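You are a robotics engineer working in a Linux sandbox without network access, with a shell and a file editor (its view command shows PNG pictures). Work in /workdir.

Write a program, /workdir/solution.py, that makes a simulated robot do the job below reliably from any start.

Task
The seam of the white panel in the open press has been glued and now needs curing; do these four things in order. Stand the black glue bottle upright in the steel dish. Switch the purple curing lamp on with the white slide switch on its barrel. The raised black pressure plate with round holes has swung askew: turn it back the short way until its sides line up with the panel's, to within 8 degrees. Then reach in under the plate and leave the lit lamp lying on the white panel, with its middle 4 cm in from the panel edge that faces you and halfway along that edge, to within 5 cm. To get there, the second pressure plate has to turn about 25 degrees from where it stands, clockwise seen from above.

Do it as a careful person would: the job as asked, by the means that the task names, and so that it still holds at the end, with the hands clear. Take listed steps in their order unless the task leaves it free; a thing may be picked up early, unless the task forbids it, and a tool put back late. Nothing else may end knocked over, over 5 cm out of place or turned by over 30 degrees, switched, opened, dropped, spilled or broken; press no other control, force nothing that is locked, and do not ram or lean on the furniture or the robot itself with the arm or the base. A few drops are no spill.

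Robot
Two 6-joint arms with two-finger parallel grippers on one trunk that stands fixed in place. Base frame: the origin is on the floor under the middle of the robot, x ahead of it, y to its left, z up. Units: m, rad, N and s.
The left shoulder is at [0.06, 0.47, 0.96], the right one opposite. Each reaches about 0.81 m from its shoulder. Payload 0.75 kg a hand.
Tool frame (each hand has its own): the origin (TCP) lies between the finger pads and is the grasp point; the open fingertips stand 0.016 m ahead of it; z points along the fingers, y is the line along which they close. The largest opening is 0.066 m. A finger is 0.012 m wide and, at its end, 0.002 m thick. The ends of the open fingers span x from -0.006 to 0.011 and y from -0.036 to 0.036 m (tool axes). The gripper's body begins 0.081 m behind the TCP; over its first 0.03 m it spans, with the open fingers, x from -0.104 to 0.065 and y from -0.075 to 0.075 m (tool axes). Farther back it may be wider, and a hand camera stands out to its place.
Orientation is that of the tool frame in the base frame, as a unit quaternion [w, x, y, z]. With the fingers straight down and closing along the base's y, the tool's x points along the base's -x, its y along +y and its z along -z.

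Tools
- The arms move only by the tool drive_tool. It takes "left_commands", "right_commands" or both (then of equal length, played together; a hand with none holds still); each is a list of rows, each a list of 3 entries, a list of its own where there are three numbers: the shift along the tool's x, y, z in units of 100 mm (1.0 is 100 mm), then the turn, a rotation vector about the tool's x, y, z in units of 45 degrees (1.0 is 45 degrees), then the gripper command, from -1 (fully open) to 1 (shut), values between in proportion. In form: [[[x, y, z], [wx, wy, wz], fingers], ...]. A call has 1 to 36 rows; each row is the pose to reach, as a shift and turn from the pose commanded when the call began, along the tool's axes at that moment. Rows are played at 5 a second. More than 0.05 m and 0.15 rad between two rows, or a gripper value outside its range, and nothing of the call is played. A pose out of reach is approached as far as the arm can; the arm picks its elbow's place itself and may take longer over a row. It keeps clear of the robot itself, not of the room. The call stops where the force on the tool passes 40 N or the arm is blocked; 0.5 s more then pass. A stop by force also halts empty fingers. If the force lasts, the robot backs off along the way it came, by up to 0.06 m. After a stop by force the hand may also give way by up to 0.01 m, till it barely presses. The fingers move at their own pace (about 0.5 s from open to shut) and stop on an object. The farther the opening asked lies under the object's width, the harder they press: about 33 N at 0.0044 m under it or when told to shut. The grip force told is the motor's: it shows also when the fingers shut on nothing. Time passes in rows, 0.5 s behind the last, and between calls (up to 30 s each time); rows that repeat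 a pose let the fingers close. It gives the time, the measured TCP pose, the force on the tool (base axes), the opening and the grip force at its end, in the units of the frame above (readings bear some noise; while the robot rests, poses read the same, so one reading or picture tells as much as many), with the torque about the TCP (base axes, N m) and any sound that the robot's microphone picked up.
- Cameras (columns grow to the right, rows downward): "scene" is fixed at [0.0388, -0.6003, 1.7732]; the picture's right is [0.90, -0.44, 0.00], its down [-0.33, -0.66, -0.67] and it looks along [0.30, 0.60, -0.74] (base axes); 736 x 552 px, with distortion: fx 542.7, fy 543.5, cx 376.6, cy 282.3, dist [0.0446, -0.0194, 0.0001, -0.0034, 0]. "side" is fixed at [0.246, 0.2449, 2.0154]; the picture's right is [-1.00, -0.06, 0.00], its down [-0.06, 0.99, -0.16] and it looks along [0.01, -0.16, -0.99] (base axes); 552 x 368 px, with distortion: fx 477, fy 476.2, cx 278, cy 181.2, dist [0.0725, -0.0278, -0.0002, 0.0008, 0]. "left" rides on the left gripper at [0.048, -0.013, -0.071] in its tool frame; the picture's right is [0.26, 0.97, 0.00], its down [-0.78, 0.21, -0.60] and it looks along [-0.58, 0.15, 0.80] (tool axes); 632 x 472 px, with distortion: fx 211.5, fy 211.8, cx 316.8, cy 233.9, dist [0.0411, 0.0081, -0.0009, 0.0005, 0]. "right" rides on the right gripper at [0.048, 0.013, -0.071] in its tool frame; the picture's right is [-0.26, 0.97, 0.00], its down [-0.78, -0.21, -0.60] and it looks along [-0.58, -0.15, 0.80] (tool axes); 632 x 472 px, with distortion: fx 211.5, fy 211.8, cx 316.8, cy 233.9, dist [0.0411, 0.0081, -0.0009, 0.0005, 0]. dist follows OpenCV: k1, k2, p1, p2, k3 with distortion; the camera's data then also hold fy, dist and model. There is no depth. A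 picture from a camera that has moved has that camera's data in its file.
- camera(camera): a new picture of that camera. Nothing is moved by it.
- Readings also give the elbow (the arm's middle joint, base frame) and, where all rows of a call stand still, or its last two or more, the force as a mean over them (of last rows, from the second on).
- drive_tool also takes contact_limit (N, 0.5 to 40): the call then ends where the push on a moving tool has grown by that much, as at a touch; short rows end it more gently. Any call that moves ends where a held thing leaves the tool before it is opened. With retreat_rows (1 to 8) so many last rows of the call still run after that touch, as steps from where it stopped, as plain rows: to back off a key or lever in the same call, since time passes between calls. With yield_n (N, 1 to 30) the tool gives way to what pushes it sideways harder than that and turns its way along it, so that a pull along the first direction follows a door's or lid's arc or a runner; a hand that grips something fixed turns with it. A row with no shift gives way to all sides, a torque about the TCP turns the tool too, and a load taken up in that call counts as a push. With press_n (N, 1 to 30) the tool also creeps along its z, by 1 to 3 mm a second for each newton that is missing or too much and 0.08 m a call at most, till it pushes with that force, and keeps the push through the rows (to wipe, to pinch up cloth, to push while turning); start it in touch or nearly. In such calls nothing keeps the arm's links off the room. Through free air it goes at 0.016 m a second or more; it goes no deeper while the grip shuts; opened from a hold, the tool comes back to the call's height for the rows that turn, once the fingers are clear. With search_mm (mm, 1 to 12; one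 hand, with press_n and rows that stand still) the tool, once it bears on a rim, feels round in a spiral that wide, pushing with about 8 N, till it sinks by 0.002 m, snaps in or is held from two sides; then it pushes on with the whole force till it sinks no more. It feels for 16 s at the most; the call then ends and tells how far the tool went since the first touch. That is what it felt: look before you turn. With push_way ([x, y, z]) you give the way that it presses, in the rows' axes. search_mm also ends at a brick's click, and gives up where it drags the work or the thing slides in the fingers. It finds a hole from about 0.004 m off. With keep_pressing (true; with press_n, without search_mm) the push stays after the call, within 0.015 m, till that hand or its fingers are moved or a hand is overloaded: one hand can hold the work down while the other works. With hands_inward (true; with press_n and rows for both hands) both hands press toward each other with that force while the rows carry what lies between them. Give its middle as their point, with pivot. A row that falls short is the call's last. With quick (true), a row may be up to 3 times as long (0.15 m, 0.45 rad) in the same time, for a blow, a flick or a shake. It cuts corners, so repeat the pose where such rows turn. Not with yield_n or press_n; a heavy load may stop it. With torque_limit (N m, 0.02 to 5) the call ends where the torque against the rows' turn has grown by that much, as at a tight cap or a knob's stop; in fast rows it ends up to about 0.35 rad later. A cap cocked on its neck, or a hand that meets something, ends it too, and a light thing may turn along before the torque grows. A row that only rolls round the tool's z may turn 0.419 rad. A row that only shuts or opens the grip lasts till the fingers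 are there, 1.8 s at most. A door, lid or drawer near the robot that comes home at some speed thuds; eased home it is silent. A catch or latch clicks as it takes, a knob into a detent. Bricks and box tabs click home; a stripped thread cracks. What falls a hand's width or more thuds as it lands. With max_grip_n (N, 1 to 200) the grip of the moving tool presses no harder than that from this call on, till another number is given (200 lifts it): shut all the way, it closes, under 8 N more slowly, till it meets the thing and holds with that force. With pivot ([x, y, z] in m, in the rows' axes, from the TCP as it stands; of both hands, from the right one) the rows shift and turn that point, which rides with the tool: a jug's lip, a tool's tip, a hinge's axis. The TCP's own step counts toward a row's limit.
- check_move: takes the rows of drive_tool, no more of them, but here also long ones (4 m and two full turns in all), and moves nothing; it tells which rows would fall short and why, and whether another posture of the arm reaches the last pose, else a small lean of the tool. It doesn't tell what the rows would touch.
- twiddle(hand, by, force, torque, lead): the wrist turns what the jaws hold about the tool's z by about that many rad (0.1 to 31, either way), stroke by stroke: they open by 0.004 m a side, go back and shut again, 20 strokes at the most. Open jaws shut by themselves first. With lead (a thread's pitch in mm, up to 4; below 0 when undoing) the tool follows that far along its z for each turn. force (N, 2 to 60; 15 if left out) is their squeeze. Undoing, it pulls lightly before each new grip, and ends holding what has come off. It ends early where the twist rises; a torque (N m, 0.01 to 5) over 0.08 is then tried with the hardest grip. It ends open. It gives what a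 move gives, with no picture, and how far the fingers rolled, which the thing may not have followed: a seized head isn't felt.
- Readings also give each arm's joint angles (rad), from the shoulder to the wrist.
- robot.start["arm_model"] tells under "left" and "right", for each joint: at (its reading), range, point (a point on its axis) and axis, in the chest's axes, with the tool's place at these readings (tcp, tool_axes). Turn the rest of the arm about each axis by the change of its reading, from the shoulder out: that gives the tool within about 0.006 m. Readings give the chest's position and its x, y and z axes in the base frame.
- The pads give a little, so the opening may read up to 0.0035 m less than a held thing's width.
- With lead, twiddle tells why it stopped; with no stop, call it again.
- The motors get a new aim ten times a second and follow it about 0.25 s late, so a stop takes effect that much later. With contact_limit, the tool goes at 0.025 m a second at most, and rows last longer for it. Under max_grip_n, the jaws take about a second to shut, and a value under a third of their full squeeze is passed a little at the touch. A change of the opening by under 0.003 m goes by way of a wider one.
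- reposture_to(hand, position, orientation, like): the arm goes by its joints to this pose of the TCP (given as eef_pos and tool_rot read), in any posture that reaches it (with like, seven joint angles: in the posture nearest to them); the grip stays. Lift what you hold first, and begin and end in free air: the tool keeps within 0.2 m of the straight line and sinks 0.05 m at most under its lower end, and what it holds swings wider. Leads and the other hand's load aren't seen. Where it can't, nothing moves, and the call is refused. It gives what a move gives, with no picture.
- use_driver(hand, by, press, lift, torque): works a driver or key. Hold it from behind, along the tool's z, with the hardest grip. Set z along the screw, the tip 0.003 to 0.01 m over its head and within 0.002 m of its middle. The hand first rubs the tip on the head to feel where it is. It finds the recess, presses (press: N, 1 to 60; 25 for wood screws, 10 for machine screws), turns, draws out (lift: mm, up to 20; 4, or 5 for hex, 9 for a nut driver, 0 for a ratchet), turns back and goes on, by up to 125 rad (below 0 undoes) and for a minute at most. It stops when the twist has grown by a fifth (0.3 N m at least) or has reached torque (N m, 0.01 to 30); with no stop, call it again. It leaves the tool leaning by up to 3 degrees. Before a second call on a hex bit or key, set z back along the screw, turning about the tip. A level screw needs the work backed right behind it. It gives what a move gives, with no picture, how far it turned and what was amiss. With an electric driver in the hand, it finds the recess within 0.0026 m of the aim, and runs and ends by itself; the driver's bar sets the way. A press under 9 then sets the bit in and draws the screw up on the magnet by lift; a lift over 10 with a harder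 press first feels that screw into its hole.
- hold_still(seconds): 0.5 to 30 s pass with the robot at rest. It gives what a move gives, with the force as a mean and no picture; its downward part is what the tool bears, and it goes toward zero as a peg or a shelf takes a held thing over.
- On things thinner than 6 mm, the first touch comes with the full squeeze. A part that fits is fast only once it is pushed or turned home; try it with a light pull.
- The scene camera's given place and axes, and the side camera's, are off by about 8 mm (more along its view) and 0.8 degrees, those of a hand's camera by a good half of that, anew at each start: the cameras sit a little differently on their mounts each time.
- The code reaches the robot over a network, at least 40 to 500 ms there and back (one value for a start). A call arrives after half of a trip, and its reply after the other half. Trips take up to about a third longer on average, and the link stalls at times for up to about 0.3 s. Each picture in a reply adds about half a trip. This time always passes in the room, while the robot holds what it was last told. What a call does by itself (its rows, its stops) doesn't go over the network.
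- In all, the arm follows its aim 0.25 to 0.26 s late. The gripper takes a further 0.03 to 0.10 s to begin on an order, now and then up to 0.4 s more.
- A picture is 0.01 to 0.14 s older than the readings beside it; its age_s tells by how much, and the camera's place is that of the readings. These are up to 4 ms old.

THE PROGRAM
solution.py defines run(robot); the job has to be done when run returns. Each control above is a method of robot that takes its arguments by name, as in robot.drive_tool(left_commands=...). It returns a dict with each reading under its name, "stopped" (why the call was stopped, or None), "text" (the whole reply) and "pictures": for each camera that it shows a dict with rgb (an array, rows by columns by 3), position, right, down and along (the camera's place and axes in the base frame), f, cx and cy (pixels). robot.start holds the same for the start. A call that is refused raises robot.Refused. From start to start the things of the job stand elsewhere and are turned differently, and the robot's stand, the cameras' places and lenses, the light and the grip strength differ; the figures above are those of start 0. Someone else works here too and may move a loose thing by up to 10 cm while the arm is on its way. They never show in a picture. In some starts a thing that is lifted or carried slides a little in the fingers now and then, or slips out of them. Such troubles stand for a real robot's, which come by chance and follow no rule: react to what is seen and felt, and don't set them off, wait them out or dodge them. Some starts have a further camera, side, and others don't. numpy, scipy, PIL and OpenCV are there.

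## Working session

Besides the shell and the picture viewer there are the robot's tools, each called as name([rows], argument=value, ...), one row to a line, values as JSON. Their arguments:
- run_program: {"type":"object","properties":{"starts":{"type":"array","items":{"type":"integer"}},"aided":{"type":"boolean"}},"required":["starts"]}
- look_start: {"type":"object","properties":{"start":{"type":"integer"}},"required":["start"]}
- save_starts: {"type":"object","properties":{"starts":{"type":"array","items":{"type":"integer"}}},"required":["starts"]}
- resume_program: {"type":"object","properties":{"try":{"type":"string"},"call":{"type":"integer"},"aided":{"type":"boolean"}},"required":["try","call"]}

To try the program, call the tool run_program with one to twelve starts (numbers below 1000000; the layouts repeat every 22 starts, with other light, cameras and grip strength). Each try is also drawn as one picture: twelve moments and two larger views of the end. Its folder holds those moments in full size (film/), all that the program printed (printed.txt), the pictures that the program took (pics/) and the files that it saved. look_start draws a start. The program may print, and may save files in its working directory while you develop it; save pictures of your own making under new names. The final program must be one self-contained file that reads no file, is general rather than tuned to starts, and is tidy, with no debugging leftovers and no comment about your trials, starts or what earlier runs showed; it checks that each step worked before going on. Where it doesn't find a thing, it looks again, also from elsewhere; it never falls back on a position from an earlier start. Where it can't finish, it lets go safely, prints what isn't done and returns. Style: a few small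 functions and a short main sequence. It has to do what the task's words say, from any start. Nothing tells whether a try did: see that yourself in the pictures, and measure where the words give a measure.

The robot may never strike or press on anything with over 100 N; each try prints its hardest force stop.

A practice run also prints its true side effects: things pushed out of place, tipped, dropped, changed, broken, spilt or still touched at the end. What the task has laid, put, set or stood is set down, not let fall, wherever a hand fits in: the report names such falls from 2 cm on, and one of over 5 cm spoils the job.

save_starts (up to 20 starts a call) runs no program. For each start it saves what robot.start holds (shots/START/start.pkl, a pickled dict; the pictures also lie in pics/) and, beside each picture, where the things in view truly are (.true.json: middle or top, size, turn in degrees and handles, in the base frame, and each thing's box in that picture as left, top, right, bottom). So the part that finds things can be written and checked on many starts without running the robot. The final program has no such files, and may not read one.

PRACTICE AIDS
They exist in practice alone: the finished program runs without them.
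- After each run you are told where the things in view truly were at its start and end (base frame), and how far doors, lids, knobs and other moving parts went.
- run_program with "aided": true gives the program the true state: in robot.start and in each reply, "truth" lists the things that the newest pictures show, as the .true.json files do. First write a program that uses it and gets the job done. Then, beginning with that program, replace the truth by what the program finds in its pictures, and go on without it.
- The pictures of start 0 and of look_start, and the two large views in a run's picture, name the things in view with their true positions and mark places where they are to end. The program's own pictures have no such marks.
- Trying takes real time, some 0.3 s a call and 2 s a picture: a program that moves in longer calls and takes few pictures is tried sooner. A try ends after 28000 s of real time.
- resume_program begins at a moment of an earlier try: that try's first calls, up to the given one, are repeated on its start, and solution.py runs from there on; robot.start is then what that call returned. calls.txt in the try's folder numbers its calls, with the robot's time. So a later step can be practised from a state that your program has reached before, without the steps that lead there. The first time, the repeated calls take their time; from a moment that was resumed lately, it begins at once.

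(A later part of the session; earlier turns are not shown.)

```bash
cd /workdir/dev && cat p7_task.py
```

```text
# ---------------------------------------------------------------- looking around

FINDERS = {LAMP: find_lamp, DISH: find_dish, BOTTLE: find_bottle, PLATE: find_plate}
MIDDLES = {LAMP: (0, 0, 0.02), BOTTLE: (0, 0, 0.06), DISH: (0, 0, 0.04), PLATE: (-PLATE_HALF, 0, PLATE_Z)}
TABLE_SPOTS = {"left": [(-0.15, 0.27), (-0.17, 0.1), (-0.02, 0.27), (-0.18, -0.05)],
               "right": [(-0.17, -0.06), (-0.2, -0.22), (-0.17, 0.1), (-0.17, 0.25)]}


class Places(dict):
    """The pose of each known body in the press's frame, and what else is known of the things."""

    def __init__(self):
        super().__init__({PRESS: np.eye(4), STAND: np.eye(4)})
        self.set_down = set()  # bodies that last left a hand on purpose
        self.lit = False  # whether the lamp's switch has been seen on, and not doubted since
        self.roll = 0  # quarter turns that would bring the lamp's switch to the top


def middle(body, places):
    return apply(places[body], np.array(MIDDLES[body]))[0]


def around_it(body, view, places):
    return [item for item in places.items() if item[0] is not body] + view.hiders


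def in_sight(view, point, scene):
    """Whether a point is near the camera, in its picture and not hidden."""
    point = apply(inv(view.pose), point)
    return (np.linalg.norm(point) < 0.35 and view.shows(view.pixels(point), 20)[0]
            and first_hits(seen_from(view.pose, scene), point)[0][0] > 0.9)


def follow_hold(arm, view):
    """Bring the pose of the held thing in the hand up to date; a bottle that has slid down may hang by its cap."""
    body, inner = arm.held
    if body is BOTTLE and abs(arm.opening - CAP_WIDTH) < 0.005:
        inner = inner @ pose((inv(inner)[2, 3] - CAP_HEIGHT) * UP)
    elif not arm.has_hold_of(body):
        raise Setback("the thing has slipped from its grip")
    scene = around_it(body, view, arm.places)
    steady, slid = (locate(view, body, arm.tool(), (0.005, 0.001, 0.005, 0.02, turn, 0.02), scene, inner)
                    for turn in (0.04, 0.2))
    frame, evidence = slid if slid[1] > steady[1] + 10 else steady
    debug("hand", [steady[1], slid[1]], pose_vector(inv(arm.tool()) @ frame @ inv(inner)) * [1000, 1000, 1000, 57, 57, 57])
    arm.held = (body, inv(arm.tool()) @ frame if evidence > CONVINCING else inner)
    view.hiders.append((body, arm.tool() @ arm.held[1]))


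def inspect_lamp(view, places):
    """Note which way up the lamp lies and whether it can still count as lit; gives the switch's slide."""
    scene = around_it(LAMP, view, places)
    roll = lamp_roll(view, places[LAMP], scene)
    places.roll = places.roll if roll is None else roll
    slide = np.nan if places.roll else switch_slide(view, places[LAMP], scene)
    places.lit = places.lit and not places.roll and not slide < 0.6
    debug("roll", places.roll, -9 if roll is None else roll, slide)
    return slide


def observe(arm, *wanted):
    """Look with a hand camera and bring the places and the hold up to date; the view's `seen` lists what was found."""
    view, places = arm.look(), arm.places
    view.seen, in_hand = [], [hand.held[0] for hand in (arm, arm.other) if hand.held]
    if arm.held:
        follow_hold(arm, view)
    for body, find in FINDERS.items():
        if arm.calibrated and body not in in_hand:
            scene = around_it(body, view, places)
            widely = body in wanted or body not in places or in_sight(view, middle(body, places), scene)
            frame = find(view, scene, places.get(body), widely)
            if frame is not None:
                debug("seen", body, frame, places)
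                places[body] = frame
                view.seen.append(body)
    view.slide = inspect_lamp(view, places) if LAMP in view.seen else np.nan
    return view


def viewpoint(arm, target, distance, avoid=()):
    """A posture from which the hand camera shows a point well, away from earlier camera positions."""
    yaw, pitch, roll, scale = choices(np.radians(range(-100, 101, 20)), np.radians(range(5, 96, 15)),
                                      [0, np.pi], [0.85, 1, 1.25])
    tools = aim(np.zeros(3), yaw, pitch, roll)
    sight = apply(arm.mount, unit(np.array([0, -0.45, 1])) * distance * scale[:, None])
    tools[:, :3, 3] = target - np.einsum("nij,nj->ni", tools[:, :3, :3], sight)
    eyes, joints = (tools @ arm.mount)[:, :3, 3], arm.reach(tools)
    hiders = [(body, arm.places[body]) for body in (PRESS, PLATE)] + arm.other.bodies()
    probes = target + 0.05 * np.r_[np.eye(3), -np.eye(3)[:2]] + 0.005 * UP
    shown = np.mean([first_hits(seen_from(pose(probe), hiders), eyes - probe)[0] > 1 for probe in probes], 0)
    worth = 3 * shown - 2 * abs(unit(eyes - target)[:, 2] - 0.7) - 0.1 * abs(joints - arm.joints).sum(1)
    for eye in avoid:
        worth -= 2 * np.exp(-(np.linalg.norm(eyes - eye, axis=1) / 0.1) ** 2)
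    room = arm.clearance(joints)
    if room.max() < 0.025:
        raise NoWay(f"the {arm.name} hand has no place to look from")
    return joints[np.argmax(np.where(room >= 0.025, worth, -np.inf))]


def scan(arm, *wanted):
    """Look with one hand from place after place until each wanted body has been seen afresh; gives those not seen."""
    missing, eyes = set(wanted), []
    spots = [np.r_[spot, TABLE_Z + 0.03] for spot in TABLE_SPOTS[arm.name]]
    arm.grip(OPEN)
    for count in range(len(spots) + 2):
        known = [middle(body, arm.places) for body in wanted if body in missing and body in arm.places]
        try:
            arm.go(viewpoint(arm, known[0] if known and count < 2 else spots[count % len(spots)], 0.24, eyes))
        except NoWay:
            continue
        view = observe(arm, *missing)
        eyes.append(view.pose[:3, 3])
        missing -= set(view.seen)
        if not missing:
            break
    return missing


def survey(arm, *wanted):
    """See the wanted bodies afresh, with one hand's camera or else the other's."""
    for hand in (arm, arm.other):
        hand.other.park()
        wanted = scan(hand, *wanted)
        if not wanted:
            return
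    raise Setback("a thing is nowhere to be seen")


def nearest_arm(arms, body):
    places = arms[0].places
    if body not in places:
        return arms[body is LAMP]
    return min(arms, key=lambda arm: np.linalg.norm(arm.shoulder[:2, 3] - places[body][:2, 3]))


# ---------------------------------------------------------------- picking up and putting down


class Grips:
    """Ways to take a body: tool poses in its frame before and after the fingers align it, and their drawbacks."""

    def __init__(self, body, before, after, costs, opening, standoff):
        self.body, self.before, self.after, self.costs = body, before, after, costs
        self.opening, self.standoff = opening, standoff


class Goals:
    """Poses at which a body may be put, their drawbacks, the height to come down from, and what it may stand in."""

    def __init__(self, frames, costs, hover, touching=()):
        self.frames, self.costs, self.hover, self.touching = frames, costs, hover, list(touching)


def lowest(body, frame):
    return apply(frame, body.skin)[:, 2].min()


def bottle_grips():
    """Grips round the bottle's body, from all sides; those well below its shoulder hold best."""
    height, yaw, pitch, roll, short = choices([0.06, 0.072], headings(36), np.radians([8, 14, 20, 26, 32, 40, 48]),
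                                              [0, np.pi], [0, 0.006])
    tools = aim(height[:, None] * UP, yaw, pitch, roll)
    tools[:, :3, 3] -= short[:, None] * tools[:, :3, 2]
    return Grips(BOTTLE, tools, tools, 0.6 * (short + height - 0.06) + 0.005 * abs(pitch - 0.5), OPEN, 0.06)


def lamp_grips(spots, pitches, ends, opening=0.048):
    """Grips across the lamp at some spots along it, the fingers dipping toward either of its ends."""
    along, pitch, end, roll, lean, skew = choices(spots, np.radians(pitches), ends, [0, np.pi],
                                                  [-0.22, 0, 0.22], [-0.25, 0, 0.25])
    points = np.c_[along, 0 * along, 0.004 + 0.016 * np.sin(pitch) + 0.006 * np.cos(pitch)]
    after, before = aim(points, end, pitch, roll), spin(2, skew) @ spin(0, lean) @ aim(np.zeros(3), end, pitch, roll)
    before[:, :3, 3] = points + 0.012 * abs(lean)[:, None] * UP
    costs = 0.04 * abs(lean) + 0.02 * abs(skew) + 0.04 * abs(along) + 0.01 * (along > 0.04)
    return Grips(LAMP, before, after, costs, opening, 0.045)


def pick_room(arm, grips, frame):
    """The room that each grip leaves on the way in; fingertips close to the support count as little room."""
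    tools, floor = frame @ grips.before, lowest(grips.body, frame)
    contact = dict(opening=grips.opening, touching=[grips.body], floor=floor)
    tips = apply(tools, box((-0.0017, 0.0079), (-grips.opening / 2, grips.opening / 2), [0.016]))[..., 2].min(1)
    return np.min([arm.room(tools, backed(tools, grips.standoff / 2), **contact),
                   arm.room(backed(tools, grips.standoff), **contact) + 0.004, 8 * (tips - floor) + 0.005], 0)


def put_room(arm, grips, hold, goals):
    """The room that each goal leaves for coming down and for drawing back."""
    tools, floor = goals.frames @ hold, lowest(grips.body, goals.frames[0])
    contact = dict(opening=grips.opening, held=(grips.body, inv(hold)), touching=goals.touching, floor=floor)
    return np.minimum(arm.room(tools, raised(tools, goals.hover), **contact),
                      arm.room(backed(tools, grips.standoff), **contact))


def best_goal(arm, grips, hold, goals, start, needed):
    """The worth and the pose of the roomiest goal that the wrist comes to from a tool pose without winding round."""
    room = put_room(arm, grips, hold, goals)
    winding = abs(arm.reach(goals.frames @ hold) - arm.reach(start)).max(1)
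    usable = (room > needed) & ((winding < 2.6) | (grips.body is LAMP))
    worth = np.where(usable, room - goals.costs - 0.002 * winding, -np.inf)
    return worth.max(), goals.frames[np.argmax(worth)]


def repeat_costs(arm, tools):
    """The drawback of tool poses that resemble those at which the arm has failed to take something."""
    return sum(0.012 * np.exp(-2 * (((tools - failed) * [1, 1, 1, 15]) ** 2).sum((1, 2))) for failed in arm.failed)


def plan_move(arms, grips, goals, needed):
    """The arm and the grip's index that bring a body to one of the goals with most room, or None."""
    frame, options = arms[0].places[grips.body], []
    for arm in arms:
        room, costs = pick_room(arm, grips, frame), grips.costs + repeat_costs(arm, frame @ grips.before)
        order = [index for index in np.argsort(costs - room) if room[index] > needed]
        for index in order[:20] + order[20::1 + len(order) // 30]:
            worth, goal = best_goal(arm, grips, grips.after[index], goals, frame @ grips.after[index], needed)
            if worth > -np.inf:
                options.append((min(room[index], worth + 0.005) + 0.3 * worth - costs[index], arm, index, goal))
    options.sort(key=lambda option: -option[0])
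    roomy_first = ROUTE_TRIES[:4], ROUTE_TRIES[4:6], ROUTE_TRIES[6:]
    for tries, (_, arm, index, goal) in itertools.product(roomy_first, options[:8]):
        hold = grips.after[index]
        with suppress(NoWay):
            ends = arm.reach(np.array([raised(frame @ grips.before[index], 0.008), raised(goal @ hold, goals.hover)]))
            arm.route(*ends, tries, opening=WIDTHS[grips.body], held=(grips.body, inv(hold)), floor=TABLE_Z)
            debug("plan", arm, _, frame @ grips.before[index], goal)
            return arm, index
    return None


def approach(arm, body, pose_on_body, opening, standoff):
    """Bring the tool to a standoff from its pose on a body, and see on the way that the body is still where it was."""
    arm.other.park()
    planned, roll = arm.places[body], arm.places.roll
    arm.grip(opening)
    for share in (0.65, 1):
        arm.go(arm.reach(standoff(planned @ pose_on_body)), share)
        view = observe(arm, body)
        if np.linalg.norm(pose_vector(inv(planned) @ arm.places[body]) * [1, 1, 1, 0.08, 0.08, 0.08]) > 0.02:
            raise Setback("the thing has been moved")
        if arm.places.roll != roll:
            raise Setback("the lamp lies another way up than it seemed")
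    if body not in view.seen:
        raise Setback("the thing is not in front of the hand")
    return view


def pick_up(arm, grips, index):
    """Take a body with one of the grips, make sure that it is held, and lift it off its support."""
    body, places = grips.body, arm.places
    arm.failed.append(places[body] @ grips.before[index])
    approach(arm, body, grips.before[index], grips.opening, lambda tool: backed(tool, grips.standoff))
    tool = places[body] @ grips.before[index]
    arm.settle(backed(tool, grips.standoff / 2), 0.003)
    arm.settle(tool)
    arm.grip(0)
    debug("grip", arm)
    if not arm.has_hold_of(body):
        raise Setback("the fingers missed")
    arm.failed.pop()
    arm.held = (body, inv(grips.after[index]))
    del places[body]
    places.set_down.discard(body)
    arm.glide(raised(arm.tool(), 0.008))


def still_there(witness, bodies):
    """Whether a free hand's camera finds the bodies where they were."""
    before = dict(witness.places)
    if bodies and scan(witness, *bodies):
        raise Setback("the place to put the thing is not to be seen")
    witness.park()
    return all(as_before(witness.places[body], before[body], 0.022) for body in bodies)


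def touch_down(arm, goal, hover):
    """Lower the held body by feel from above a pose; says whether it rests at about that pose."""
    tool = goal @ inv(arm.held[1])
    arm.settle(raised(tool, hover), 0.004)
    eased = arm.press_down(tool, 5, 0.02)
    if eased is not None:
        arm.drive([eased])
        observe(arm)
        frame = arm.tool() @ arm.held[1]
        if frame[2, 3] < goal[2, 3] + 0.015 and frame[:3, 2] @ goal[:3, 2] > 0.985:
            return True
    arm.glide(raised(tool, hover))
    return False


def put_down(arm, grips, goals_now):
    """Carry the held body to the best of the goals, looking again on the way; set it down and draw back."""
    for _ in range(10):
        observe(arm)
        goals, hold = goals_now(), inv(arm.held[1])
        worth, goal = best_goal(arm, grips, hold, goals, arm.tool(), -0.002)
        if worth == -np.inf:
            raise Setback("there is no room to put the thing down")
        above = raised(goal @ hold, goals.hover)
        if arm.miss(above) > 0.015:
            arm.go(arm.reach(above), 0.6 if arm.miss(above) > 0.16 else 1, floor=TABLE_Z)
        elif still_there(arm.other, goals.touching) and touch_down(arm, goal, goals.hover):
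            arm.held, arm.places[grips.body] = None, unspun(goal) if grips.body is BOTTLE else goal
            arm.places.set_down.add(grips.body)
            arm.grip(grips.opening)
            arm.glide(backed(arm.tool(), grips.standoff))
            return
    raise Setback("the thing does not get to its place")


def move(arms, grips, goals_now, needed):
    """Take a body to one of the goals if there is a way with the needed room; says whether there was."""
    plan = plan_move(arms, grips, goals_now(), needed)
    if plan:
        pick_up(plan[0], grips, plan[1])
        put_down(plan[0], grips, goals_now)
    return bool(plan)


# ---------------------------------------------------------------- the four steps

LAMP_GOAL = np.array([-PANEL_HALF + 0.04, 0.0])
BOTTLE_GRIPS = bottle_grips()
REAR_GRIPS = lamp_grips([-0.06], [40, 44, 48, 53], [0])
ANY_GRIPS = lamp_grips([-0.062, -0.04, -0.015, 0.01, 0.028, 0.058], [40, 46, 53, 62, 75, 90], [0, np.pi])
SIDE_GRIPS = lamp_grips([-0.062, -0.04, -0.015, 0.058], [40, 46, 53, 62, 75, 90], [0, np.pi])
TOP_GRIPS = lamp_grips([-0.035, -0.018], [80, 90], [0, np.pi], 0.038)
OPEN_TABLE = flat_poses([-0.21, -0.23], np.arange(-0.25, 0.21, 0.05), TABLE_Z, headings(18))


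def stand_bottle(arms):
    """Stand the bottle in the dish, and look at it there."""
    places = arms[0].places

    def in_dish():
        frames = places[DISH] @ raised(spin(2, headings(30)), DISH_FLOOR)
        return Goals(frames, np.zeros(len(frames)), 0.055, [DISH])

    survey(nearest_arm(arms, BOTTLE), BOTTLE, DISH, *([] if LAMP in places else [LAMP]))
    if not bottle_stands(places) and move(arms, BOTTLE_GRIPS, in_dish, 0.002):
        survey(nearest_arm(arms, BOTTLE), BOTTLE, DISH)


def bottle_stands(places):
    return (BOTTLE in places.set_down and places[BOTTLE][2, 2] > 0.97
            and np.linalg.norm((places[BOTTLE] - places[DISH])[:2, 3]) < 0.045)


def fetch_lamp(arms):
    """Lay the lamp out in the open, turned so that a hand can take it from behind and bring it to the panel."""
    places, frames = arms[0].places, OPEN_TABLE[OPEN_TABLE[:, 0, 0] > -0.2]
    worth = np.full(len(frames), -np.inf)
    for arm, hold in itertools.product(arms, REAR_GRIPS.after[REAR_GRIPS.costs == REAR_GRIPS.costs.min()][:6]):
        room = put_room(arm, REAR_GRIPS, hold, Goals(frames, 0, 0.02))
        winding = abs(arm.reach(frames @ hold) - arm.reach(flat_pose(*LAMP_GOAL, PANEL_Z + 0.015) @ hold)).max(1)
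        worth = np.fmax(worth, np.where(room > 0.011, room - 0.004 * winding, np.nan))
    frames, worth = frames[worth > -1], worth[worth > -1]
    costs = 0.02 * np.linalg.norm((frames - places[LAMP])[:, :2, 3], axis=1) + 0.7 * (0.02 - worth)
    grips = SIDE_GRIPS if places.roll else ANY_GRIPS
    if not len(frames) or not move(arms, grips, lambda: Goals(frames, costs, 0.015), 0.002):
        raise Setback("no way to take the lamp")
    survey(nearest_arm(arms, LAMP), LAMP)


def right_lamp(arms):
    """Take the lamp that lies on its side, and set it down on an edge, rolled so far back that it settles upright."""
    places = arms[0].places
    frames = OPEN_TABLE @ pose(0.019 * UP, (0.93 * places.roll, 0, 0)) @ pose(-0.013 * UP)
    costs = 0.02 * np.linalg.norm((frames - places[LAMP])[:, :2, 3], axis=1)
    if move(arms, TOP_GRIPS, lambda: Goals(frames, costs, 0.015), 0.004):
        places.roll = 0
        survey(nearest_arm(arms, LAMP), LAMP)
    else:
        fetch_lamp(arms)


def fingertip_poses(point, yaw, pitch, roll, push):
    """Tool poses with the shut fingers' foremost corner in the push direction at a point."""
    tools = aim(point, yaw, pitch, roll)
    corners = box((-0.0017, 0.0079), (-0.003, 0.003), [0.016])
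    weights = np.exp((push @ tools[:, :3, :3]) @ corners.T / 0.001)
    tools[:, :3, 3] -= np.einsum("nij,nj->ni", tools[:, :3, :3], weights @ corners / weights.sum(1, keepdims=True))
    return tools


def plan_switch(arms):
    """The arm, and the tool's pose on the lamp, that press on the switch with most room, or None."""
    lamp = arms[0].places[LAMP]
    yaw, pitch, roll = np.radians(choices(range(0, 360, 15), [50, 60, 70, 80], range(0, 360, 30)))
    tools = fingertip_poses((SWITCH_OFF, 0, SWITCH_TOP), yaw, pitch, roll, -UP)
    eyes = (tools @ arms[0].mount)[:, :3, 3]
    costs = 0.015 * (1.4 - pitch) + 0.02 * (1 - unit(eyes)[:, 2])
    first, last = lamp @ tools, lamp @ flat_pose(0.015, 0) @ tools
    rooms = np.array([np.minimum(arm.room(first, last, opening=0, touching=[LAMP], floor=TABLE_Z),
                                 arm.room(raised(first, 0.035), opening=OPEN, touching=[LAMP])) for arm in arms])
    which, index = np.unravel_index(np.argmax(np.where(rooms > 0.01, rooms - costs, -1)), rooms.shape)
    debug("plan", arms[which], rooms[which, index], lamp @ tools[index], lamp)
    return (arms[which], tools[index]) if rooms[which, index] > 0.01 else None


def stroke_switch(arm, on_switch):
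    """Press the shut fingertips on the switch and draw them toward the lamp's tip."""
    tool, way = arm.places[LAMP] @ on_switch, arm.places[LAMP][:3, 0]
    arm.grip(0)
    arm.settle(raised(tool, 0.012))
    if arm.press_down(tool, 13, 0.007) is None:
        raise Setback("the fingers missed the switch")
    arm.inch(way, SWITCH_TRAVEL + 0.005)
    arm.inch(unit(UP + 0.3 * way), 0.005)
    arm.glide(raised(arm.tool(), 0.025))
    arm.grip(OPEN)


def light_lamp(arms):
    """Slide the lamp's switch on, first bringing the lamp within reach if need be, and look at the switch."""
    places = arms[0].places
    survey(nearest_arm(arms, LAMP), LAMP)
    if places.roll:
        right_lamp(arms)
        return
    plan = plan_switch(arms)
    if not plan:
        fetch_lamp(arms)
        plan = plan_switch(arms)
    if not plan:
        raise Setback("no way to reach the switch")
    arm, on_switch = plan
    view = approach(arm, LAMP, on_switch, OPEN, lambda tool: raised(tool, 0.035))
    for _ in range(2):
        debug("switch", view.slide)
        if LAMP in view.seen and not places.roll and not view.slide > 0.8:
            stroke_switch(arm, on_switch)
            view = observe(arm, LAMP)
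    debug("switch", view.slide)
    places.lit = view.slide > 0.8


def push_plate(arms, goal):
    """Push the near side of the plate, at the end that stands out, as far as turns it to an angle; gives the arm."""
    places = arms[0].places
    askew = yaw_of(places[PLATE])
    for arm in arms:
        arm.park()
    yaw, pitch, roll = np.radians(choices(range(-30, 31, 10), [0, 10, 20], range(0, 360, 45)))
    tools = fingertip_poses((-PLATE_TOUCH, 0.095 * np.sign(askew), PLATE_Z), yaw, pitch, roll, np.array([1.0, 0, 0]))
    before = places[PLATE] @ flat_pose(-0.035, 0) @ tools
    rooms = np.array([arm.room(before, places[PLATE] @ tools, opening=0, touching=[PLATE]) for arm in arms])
    stretch = np.nan_to_num([np.maximum(1.3 - arm.reach(tools)[:, 2], 0) for arm in arms], nan=10)
    costs = 0.03 * stretch + 0.01 * abs(yaw) + 0.01 * abs(pitch - 0.2)
    which, index = np.unravel_index(np.argmax(rooms - costs), rooms.shape)
    if rooms[which, index] < 0.005:
        raise NoWay("no way to reach the plate")
    arm, tool = arms[which], tools[index]
    debug("plan", arm, rooms[which][index], tool, np.eye(4))
    arm.grip(0)
    arm.go(arm.reach(before[index]))
    observe(arm)
    arm.settle(places[PLATE] @ flat_pose(-0.01, 0) @ tool)
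    for turn in np.r_[np.linspace(askew, goal, 2 + int(abs(askew) / 0.08))[1:], goal, goal]:
        if (spin(2, turn) @ tool - arm.tool())[0, 3] > 0.0015:
            arm.glide(spin(2, turn) @ tool, 0.006)
            debug("push", arm, spin(2, turn) @ tool)
        places[PLATE] = spin(2, turn)
    arm.glide(flat_pose(-0.05, 0) @ arm.tool())
    return arm


def square_plate(arms):
    """Push and look until the plate is square; what one push falls short or goes too far is made up for in the next."""
    places, further = arms[0].places, 0.0
    for _ in range(3):
        askew = yaw_of(places[PLATE])
        arm = push_plate(arms, -further * np.sign(askew)) if abs(askew) > np.radians(3) else nearest_arm(arms, LAMP)
        survey(arm, PLATE)
        if abs(yaw_of(places[PLATE])) < np.radians(3):
            break
        further = np.clip(further + yaw_of(places[PLATE]) * np.sign(askew), -0.1, 0.1)


def plate_is_square(places):
    return PLATE in places and abs(yaw_of(places[PLATE])) < np.radians(5)


def lay_lamp(arms):
    """Lay the lit lamp on the panel, by way of the open table if need be, and look at it there."""
    places = arms[0].places

    def on_panel():
        frames = flat_poses(LAMP_GOAL[0] + np.array([0, 0.005]), LAMP_GOAL[1:], PANEL_Z, np.radians(range(-40, 41, 10)))
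        return Goals(frames, 0.003 * abs(frames[:, 1, 0]) - 0.5 * (frames[:, 0, 3] - LAMP_GOAL[0]), 0.015)

    survey(nearest_arm(arms, LAMP), LAMP)
    if not places.lit:
        light_lamp(arms)
    elif not lamp_lies(places):
        if not move(arms, REAR_GRIPS, on_panel, 0.01 if places[LAMP][2, 3] < 0.9 else 0.002):
            fetch_lamp(arms)
            move(arms, REAR_GRIPS, on_panel, 0.002)
        survey(nearest_arm(arms, LAMP), LAMP)


def lamp_lies(places):
    return (LAMP in places.set_down and abs(places[LAMP][2, 3] - PANEL_Z) < 0.012
            and np.linalg.norm(places[LAMP][:2, 3] - LAMP_GOAL) < 0.035)


# ---------------------------------------------------------------- setting up, recovering, the main sequence

FIXED = ("scene", "side")


def give_up_hold(arm, opening):
    """Lower whatever is between the fingers until it rests, open them, and expect the thing right below."""
    if arm.held:
        with suppress(Setback):
            if arm.opening > 0.01:
                arm.press_down(arm.tool(), 5, arm.tool()[2, 3] - TABLE_Z - 0.01)
        body, frame = arm.held[0], arm.tool() @ arm.held[1]
        over_panel = frame[2, 3] > 0.95 and abs(frame[:2, 3]).max() < PANEL_HALF + 0.02
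        arm.held, arm.places[body] = None, levelled(frame, PANEL_Z if over_panel else TABLE_Z)
        arm.grip(opening)


def let_go(arm):
    """Set down what the hand still holds, at the nearest free spot of the table or else right below, and draw back."""
    if arm.held:
        grips = BOTTLE_GRIPS if arm.held[0] is BOTTLE else ANY_GRIPS
        nearby = 0.05 * np.linalg.norm((OPEN_TABLE - arm.tool())[:, :2, 3], axis=1)
        try:
            arm.drive([arm.command] * 3)
            put_down(arm, grips, lambda: Goals(OPEN_TABLE, nearby, 0.015))
        except Setback:
            give_up_hold(arm, grips.opening)
    if arm.calibrated and arm.clearance(arm.joints[None])[0] < 0.015:
        arm.grip(max(arm.fingers, 0.048) if arm.opening > 0.005 else 0)
        ways = np.array([backed(arm.tool(), 0.04), raised(arm.tool(), 0.04), flat_pose(-0.04, 0) @ arm.tool()])
        arm.glide(ways[np.argmax(arm.clearance(arm.reach(ways)))])


def find_press(arms):
    """Find the press with the fixed cameras, or else with all cameras after swinging the hands inward."""
    robot, places = arms[0].robot, arms[0].places
    names = [name for name in FIXED if name in robot.start["pictures"]]
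    for swing in (1, 1, -2):
        hiders = arms[0].bodies() + arms[1].bodies()
        views = {name: View(robot.camera(camera=name)["pictures"][name]) for name in names}
        fits = [fit_press(view, hiders, 0.008 if name in FIXED else 0.04) for name, view in views.items()]
        quality, press, askew = max(fits, key=lambda fit: fit[0])
        debug("press", quality, press[:2, 3], np.degrees(askew))
        if quality > 35:
            places.update({STAND: inv(press), PLATE: spin(2, askew)})
            return True
        names = list(robot.start["pictures"])
        for arm in arms:
            arm.follow([arm.joints - swing * np.array([0.2 * arm.side, 0.05, 0, 0, 0.1, 0])], 0.02)
    return False


def take_bearings(arms):
    """Find the press, and have each hand's camera find out from it where the hand truly is."""
    if PLATE not in arms[0].places and not find_press(arms):
        raise Setback("the press is not to be seen")
    for arm in arms:
        if not arm.calibrated:
            x, y = inv(arm.shoulder)[:2, 3]
            arm.go(np.r_[np.arctan2(y, x), HOME[1:]])
            observe(arm)
            arm.park()
        if not arm.calibrated:
            scan(arm, PLATE)
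    if not all(arm.calibrated for arm in arms):
        raise Setback("a hand's camera does not recognise the press")


def carry_out(work, holds, arms):
    """Work at a step until it is seen to hold, getting clear after each setback; says whether it does."""
    for _ in range(10):
        try:
            work(arms)
            if holds(arms[0].places):
                return True
        except Setback as setback:
            print(f"Setback: {setback}.")
            for arm in arms:
                with suppress(Setback):
                    let_go(arm)
    return False


STEPS = [("finding the press", take_bearings, lambda places: PLATE in places),
         ("standing the glue bottle in the dish", stand_bottle, bottle_stands),
         ("switching the lamp on", light_lamp, lambda places: places.lit),
         ("lining the plate up with the panel", square_plate, plate_is_square),
         ("laying the lamp on the panel", lay_lamp, lamp_lies)]


def run(robot):
    """Take the steps in their order, going back to any that is later seen to have come undone."""
    places = Places()
    arms = [Arm(robot, name, places) for name in ("left", "right")]
    arms[0].other, arms[1].other = arms[1], arms[0]
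    for name, work, holds in 2 * STEPS:
        debug("step", name)
        if not holds(places) and not carry_out(work, holds, arms):
            print("Not done:", "; ".join(step for step, _, done in STEPS if step == name or not done(places)))
            break
    for arm in arms:
        with suppress(Setback):
            if arm.calibrated:
                arm.park()
```

```bash
cd /workdir/dev && cat p5_arm.py
```

```text
# ---------------------------------------------------------------- the arms

OPEN, AMPLE, WIDTHS = 0.066, 0.03, {BOTTLE: 0.045, LAMP: 0.024}
RANDOM, JOINT_SCALE = np.random.default_rng(0), np.array([0.25, 0.3, 0.25, 0.4, 0.3, 0.4])
FRICTION = np.array([0.002, 0.011, 0.007, 0.003, 0.004, 0.004])
ERROR_SPREAD = np.diag([0.03, 0.025, 0.025, 0.06, 0.03, 0.035, 0.014, 0.014]) ** 2
DRIFT_SPREAD = ERROR_SPREAD * [1, 1, 1, 1, 1, 1, 0, 0]
MOUNT_SPREAD = np.diag([0.004, 0.004, 0.008, 0.005, 0.005, 0.005]) ** 2
# In the order tried: the margin kept, the number of random waypoints, and how freely a held thing may sway.
ROUTE_TRIES = [(0.029, 0, 0.1), (0.029, 400, 0.1), (0.02, 600, 0.25), (0.02, 400, 1),
               (0.02, 400, np.inf), (0.014, 600, np.inf), (0.008, 1000, np.inf), (0.003, 1000, np.inf)]


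class Setback(Exception):
    """A step did not go as planned and has to be looked at again."""


class NoWay(Setback):
    """No clear move was found; nothing has moved."""


def gap(points, scene):
    """Least distance from each set of points to a list of (body, pose)."""
    flat = points.reshape(-1, 3)
    distances = [SOLID.get(body, body).distance(apply(inv(frame), flat), AMPLE) for body, frame in scene]
    return np.min(distances, 0).reshape(points.shape[:2]).min(1)


def seen_from(camera, scene):
    to_camera = inv(camera)
    return [(body, to_camera @ frame) for body, frame in scene]


def raised(frames, height):
    return pose(height * UP) @ frames


def backed(tools, distance):
    return tools @ pose((0, 0, -distance))


def shortest_way(nodes, passable):
    """Waypoints from the first node to the second: a chain of short passable legs, then straightened. None if none."""
    costs, checked = cdist(nodes / JOINT_SCALE, nodes / JOINT_SCALE) ** 2 + 0.02, set()
    for _ in range(150):
        after, way = dijkstra(costs, indices=1, return_predecessors=True)[1], [0]
        while after[way[-1]] >= 0:
            way.append(after[way[-1]])
        if way[-1] != 1:
            return None
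        legs = set(zip(way, way[1:])) - checked
        blocked = [(a, b) for a, b in legs if not passable(nodes[a], nodes[b])]
        checked |= legs - set(blocked)
        for a, b in blocked:
            costs[a, b] = costs[b, a] = np.inf
        if not blocked:
            result = [way.pop(0)]
            while way:
                shortcuts = (k for k in range(len(way) - 1, 0, -1) if passable(nodes[result[-1]], nodes[way[k]]))
                way = way[next(shortcuts, 0):]
                result.append(way.pop(0))
            return list(nodes[result])


class Arm:
    """One arm. Its poses are true ones in the press's frame; `places` maps each known body to its pose there.

    `errors` holds what the joint readings are off by, then how far the robot's base is from its assumed place.
    """

    def __init__(self, robot, name, places):
        self.robot, self.name, self.places, self.side = robot, name, places, 1 if name == "left" else -1
        self.errors, self.spread, self.calibrated = np.zeros(8), ERROR_SPREAD, False
        self.fingers, self.held, self.other, self.trail, self.failed = OPEN, None, None, np.zeros((0, 6)), []
        self.read(robot.start)
        self.command, self.slack, self.friction = self.reading, np.zeros(6), FRICTION
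        self.mount = self.calibrated_mount(View(robot.start["pictures"][name]))

    def read(self, reply):
        """Take over a reply's readings: the six joints that move, in the left arm's sense, the opening and the load."""
        mirror = -self.side
        self.reading = np.delete(reply[self.name + "_joint angles"], 2) * [mirror, 1, 1, mirror, 1, mirror]
        self.opening, self.load = reply[self.name + "_opening"], reply[self.name + "_contact_force"][2]

    def base(self, errors):
        return flat_pose(*errors[6:8]) @ self.places[STAND]

    @property
    def shoulder(self):
        return self.base(self.errors) @ pose(SHOULDER * [1, self.side, 1])

    @property
    def joints(self):
        return self.reading + self.errors[:6]

    def tool(self, joints=None):
        return self.shoulder @ links(self.joints if joints is None else joints)[2]

    def reach(self, tools):
        return solve(inv(self.shoulder) @ tools)

    def bodies(self):
        """The arm's bodies and the held thing with their poses, the two fingers first."""
        upper, fore, tool = self.shoulder @ np.array(links(self.joints))
        on_tool = hand_parts(self.opening) + ([self.held] if self.held else [])
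        return [(body, tool @ frame) for body, frame in on_tool] + [(FOREARM, fore), (UPPER_ARM, upper)]

    def calibrated_mount(self, view):
        """The hand camera's pose on the tool, corrected by where it shows the fingers."""
        stated, fingers = inv(self.tool()) @ self.places[STAND] @ view.pose, hand_parts(self.opening)[:2]

        def layout(x):
            return seen_from(stated @ small_pose(x), fingers)

        return stated @ small_pose(search_fit(view, layout, 2, np.zeros(6), MOUNT_SPREAD)[0])

    def look(self):
        """Take a picture, and correct the arm's errors by where it shows the press and the robot's stand."""
        view = View(self.robot.camera(camera=self.name)["pictures"][self.name])
        near = seen_from(self.mount, hand_parts(self.opening)[:2] + ([self.held] if self.held else []))
        rest = [item for item in self.places.items() if item[0] not in (PRESS, STAND, PLATE)] + self.other.bodies()

        def layout(x):
            camera = self.base(x) @ pose(SHOULDER * [1, self.side, 1]) @ links(self.reading + x[:6])[2] @ self.mount
            fixed = [(PRESS, np.eye(4)), (STAND, self.base(x)), (PLATE, self.places[PLATE] @ spin(2, x[8]))]
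            return seen_from(camera, fixed + rest) + near

        prior = np.r_[self.errors, 0]
        best = search_fit(view, layout, 3, prior, block_diag(self.spread, 0.03 ** 2), 60 if self.calibrated else 200)
        if best[3] < 0.72:
            bolder = search_fit(view, layout, 3, prior, block_diag(self.spread + 0.3 * DRIFT_SPREAD, 0.06 ** 2))
            best = bolder if bolder[3] > max(best[3] + 0.1, 0.58) else best
        if best[3] < 0.72 and best[2] > 150 * best[3]:
            afresh = search_fit(view, layout, 3, 0 * prior, block_diag(ERROR_SPREAD, 0.06 ** 2), 200)
            best = afresh if afresh[2] > max(best[2] + 35, 100) and afresh[3] > max(best[3] + 0.1, 0.65) else best
        x, spread, found, share = best
        before = self.tool()
        if found > 30 and share > 0.52 if self.calibrated else found > 80 and share > 0.58:
            self.errors, self.spread, self.calibrated = x[:8], spread[:8, :8] + 0.002 * DRIFT_SPREAD, True
        view.pose, view.hiders = self.tool() @ self.mount, self.bodies()[:2] + self.other.bodies()
        debug("look", self, view, before, found, share)
        return view

    def clearance(self, joints, opening=None, held=None, touching=(), floor=None):
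        """Free space around the arm in each posture; being near a joint's limit counts as being near a body.

        Fingers and the held thing may meet the bodies in `touching`, and a support at height `floor`;
        only they may enter a hollow.
        """
        frames, held = np.array(links(joints)), held or self.held
        wrist_out = np.linalg.norm(frames[2, :, :2, 3] - HAND * frames[2, :, :2, 2], axis=1)
        result = np.minimum(0.1 * np.minimum(joints - LOWEST, HIGHEST - joints).min(1), wrist_out - 0.1)
        result = np.where(result > 0, result, -1.0)
        grasping = hand_parts(self.opening if opening is None else opening)[:2] + ([held] if held else [])
        tips = np.vstack([apply(frame, body.skin) for body, frame in grasping])
        scene = [item for item in self.places.items() if not held or item[0] is not held[0]] + self.other.bodies()
        untouched, valid = [item for item in scene if item[0] not in touching], np.flatnonzero(result > 0)
        filled = [(FILLED.get(body, body), frame) for body, frame in scene]
        for some in (valid[first:first + 200] for first in range(0, len(valid), 200)):
            upper, fore, tool = self.shoulder @ frames[:, some]
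            soft = apply(tool, tips)
            if held:
                result[some] = np.minimum(result[some], (tool @ held[1])[:, 0, 3] - TABLE_EDGE - 0.005)
            if floor is not None:
                soft[..., 2][(soft[..., 2] > floor - 0.008) & (soft[..., 2] < floor + AMPLE)] = floor + AMPLE
            hard = np.hstack([apply(tool, PALM.skin), apply(tool, LENS.skin),
                              apply(fore, FOREARM.skin), apply(upper, UPPER_ARM.skin)])
            result[some] = np.min([result[some], gap(hard, filled), gap(soft, untouched)], 0)
        return result

    def room(self, *tools, **contact):
        """The least clearance over several arrays of tool poses that are passed in turn."""
        joints = self.reach(np.array(tools))
        steady = (abs(np.diff(joints, axis=0)) < 0.8).all((0, 2))
        return np.where(steady, np.min([self.clearance(some, **contact) for some in joints], 0), -1.0)

    def drive(self, commands):
        """Play commanded postures as rows."""
        steps = inv(links(self.command)[2]) @ links(np.array(commands))[2]
        grip = 1 - 2 * self.fingers / OPEN
        rows = [[(10 * six[:3]).tolist(), (six[3:] * 4 / np.pi).tolist(), grip] for six in map(pose_vector, steps)]
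        try:
            reply = self.robot.drive_tool(**{self.name + "_commands": rows})
        except self.robot.Refused as refusal:
            raise Setback(f"a move of the {self.name} arm was refused: {refusal}")
        self.read(reply)
        self.other.read(reply)
        self.command = commands[-1]
        if reply["stopped"]:
            self.command, self.slack = self.reading, np.zeros(6)
            raise Setback(f"the {self.name} arm was stopped: {reply['stopped']}")

    def follow(self, path, pace):
        """Move through postures, each joint's command leading by the friction that holds it back.

        A thing is carried in short calls, and the move ends early if the opening shows that it has slid.
        """
        lead, commands = self.command - self.joints - self.friction * self.slack, [self.command]
        for before, after in zip([self.joints, *path], path):
            self.slack = np.clip(self.slack + (after - before) / 0.001, -1, 1)
            commands.append(after + lead + self.friction * self.slack)
        tools = links(np.array(commands))[2]
        turns = Rotation.from_matrix(np.swapaxes(tools[:-1, :3, :3], 1, 2) @ tools[1:, :3, :3]).magnitude()
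        shifts = np.linalg.norm(np.diff(tools[:, :3, 3], axis=0), axis=1)
        lengths = np.max([shifts, 0.3 * turns, 0.3 * abs(np.diff(commands, axis=0)).max(1)], 0)
        self.spread = self.spread + 0.02 * min(lengths.sum(), 1) * DRIFT_SPREAD
        along = np.r_[0, np.cumsum(lengths / pace)]
        marks = np.linspace(0, along[-1], int(along[-1]) + 2)[1:]
        rows = np.transpose([np.interp(marks, along, joint) for joint in np.transpose(commands)])
        opening, count = self.opening, 4 if self.held else 24
        for first in range(0, len(rows), count):
            self.drive(rows[first:first + count])
            if self.held and abs(self.opening - opening) > 0.003:
                break

    def glide(self, tool, pace=0.012):
        """Move the tool along a straight line."""
        start = self.tool()
        shift, turn = np.split(pose_vector(inv(start) @ tool), 2)
        path = self.reach(np.array([start @ pose(shift * part, turn * part) for part in np.linspace(0.1, 1, 10)]))
        if not (abs(np.diff(np.vstack([self.joints, path]), axis=0)) < 0.3).all():
            raise Setback(f"the {self.name} arm cannot follow a straight line there")
        self.follow(path, pace)

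    def miss(self, tool):
        """How far the tool is from a pose, a turn counting by its effect a hand's length away."""
        return np.linalg.norm(pose_vector(inv(self.tool()) @ tool) * [1, 1, 1, 0.1, 0.1, 0.1])

    def settle(self, tool, tolerance=0.002):
        """Glide to a pose and work off what is left of the way, learning the joints' friction; ease off at a touch."""
        free = self.command
        for count in range(5):
            if self.miss(tool) < tolerance:
                break
            slack, start = self.slack, self.joints
            self.glide(tool)
            resting = self.load > 10.5
            if (resting or count > 1) and self.miss(tool) > 0.008:
                self.drive(np.linspace(self.command, free, 8))
                raise Setback(f"the {self.name} hand has met something")
            if resting:
                self.glide(raised(self.tool(), 0.0015))
                break
            turned_back = (slack * self.slack < -0.9) & ((self.joints - start) * self.slack > 0.001)
            short = (self.reach(tool) - self.joints) * self.slack
            self.friction = np.clip(self.friction + 0.35 * turned_back * short, 0.3 * FRICTION, 1.6 * FRICTION)
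        debug("settle", self, tool, count)

    def press_down(self, tool, force, beyond):
        """Creep down through a pose until the tool stalls and bears a force beyond the joints' friction.

        Gives the last command before the touch, or None if there was no touch.
        """
        friction, free, stalls = 6.0, self.command, 0
        while (height := (self.tool() - tool)[2, 3]) > -beyond:
            self.glide(raised(tool, height - 0.004))
            if height - (self.tool() - tool)[2, 3] > 0.002 and self.load < friction + force:
                friction, free, stalls = np.clip(self.load, 4, 9), self.command, 0
            else:
                stalls += 1
            if stalls and self.load > friction + force or stalls > 7:
                debug("down", self, tool[:3, 3], self.load / 1000)
                return free

    def inch(self, way, distance):
        """Work along a straight line in short steps, against whatever holds the tool back."""
        start = self.tool()
        for _ in range(8):
            covered = (self.tool() - start)[:3, 3] @ way
            if covered < distance - 0.001:
                self.glide(pose(way * min(covered + 0.005, distance)) @ start)

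    def grip(self, opening):
        if opening != self.fingers:
            self.fingers = opening
            self.drive([self.command] * 4)

    def has_hold_of(self, body):
        return abs(self.opening - WIDTHS[body]) < 0.009

    def waypoints(self, start, goal, count):
        """Random postures between two others: half scattered in the joints, half in the tool's place and heading."""
        def between(step, scatter, groups):
            shares = RANDOM.uniform(-0.3, 1.3, (count, 3)).clip(0, 1)[:, groups]
            return shares * step + RANDOM.normal(size=shares.shape) * scatter * RANDOM.uniform(0.1, 1.5, (count, 1))

        first, last = self.tool(start), self.tool(goal)
        step = np.r_[(last - first)[:3, 3], pose_vector(last @ inv(first))[3:]]
        steps = between(step, [0.05, 0.06, 0.03, 0.08, 0.08, 0.4], [0, 0, 1, 2, 2, 2])
        tools = np.tile(first, (count, 1, 1))
        tools[:, :3, :3] = Rotation.from_rotvec(steps[:, 3:]).as_matrix() @ first[:3, :3]
        tools[:, :3, 3] += steps[:, :3]
        return RANDOM.permutation(np.vstack([self.reach(tools), start + between(goal - start, JOINT_SCALE, [0] * 6)]))

    def route(self, start, goal, tries=ROUTE_TRIES, **contact):
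        """Postures along a clear way between two others, as roomy as can be found, a held thing kept level and low."""
        ends, held = np.array([start, goal]), contact.get("held") or self.held
        if np.isnan(ends).any():
            raise NoWay(f"out of the {self.name} arm's reach")
        end_tools, end_room = self.tool(ends), self.clearance(ends, **contact)[:, None]

        def clear(joints, margin, sway):
            tools = self.tool(joints)
            away = np.nan_to_num(np.linalg.norm(tools[:, :3, 3] - end_tools[:, None, :3, 3], axis=2))
            needed = np.minimum(margin, (np.maximum(end_room, -0.03) - 0.003 + 5 * margin * away).min(0))
            result = self.clearance(joints, **contact) > needed
            if held:
                result &= tools[:, 2, 3] < end_tools[:, 2, 3].max() + 0.02 + 0.2 * sway
                least = (end_tools @ held[1])[:, 2, 2].min() - (sway if held[0] is LAMP else 0.06)
                result &= (tools @ held[1])[:, 2, 2] > least
            return result

        def line(a, b, margin):
            return np.linspace(a, b, int(abs((b - a) / JOINT_SCALE).max() / max(margin, 0.008) / 8) + 3)

        for margin, count, sway in tries:
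            nodes = np.vstack([self.trail, self.waypoints(start, goal, count)]) if count else ends[:0]
            nodes = np.vstack([ends, nodes[clear(nodes, margin, sway)][:500] if count else nodes])
            way = shortest_way(nodes, lambda a, b: clear(line(a, b, margin)[1:-1], margin, sway).all())
            if way:
                debug("route", self, margin, way)
                self.trail = np.vstack(way + [self.trail])[:60]
                return np.vstack([line(a, b, 0.01) for a, b in zip(way, way[1:])])
        raise NoWay(f"no free way for the {self.name} arm")

    def go(self, goal, share=1.0, **contact):
        """Move toward a posture by a clear way, slowly where it is narrow."""
        way = self.route(self.joints, goal, **contact)
        way = way[:int(share * len(way))]
        self.follow(way, np.maximum(0.7 * self.clearance(way, **contact), 0.009))

    def park(self):
        """Draw the arm back from the press."""
        home = HOME * [self.side, 1, 1, 1, 1, 1]
        if abs(self.joints - home).max() > 0.15:
            self.go(home)
```

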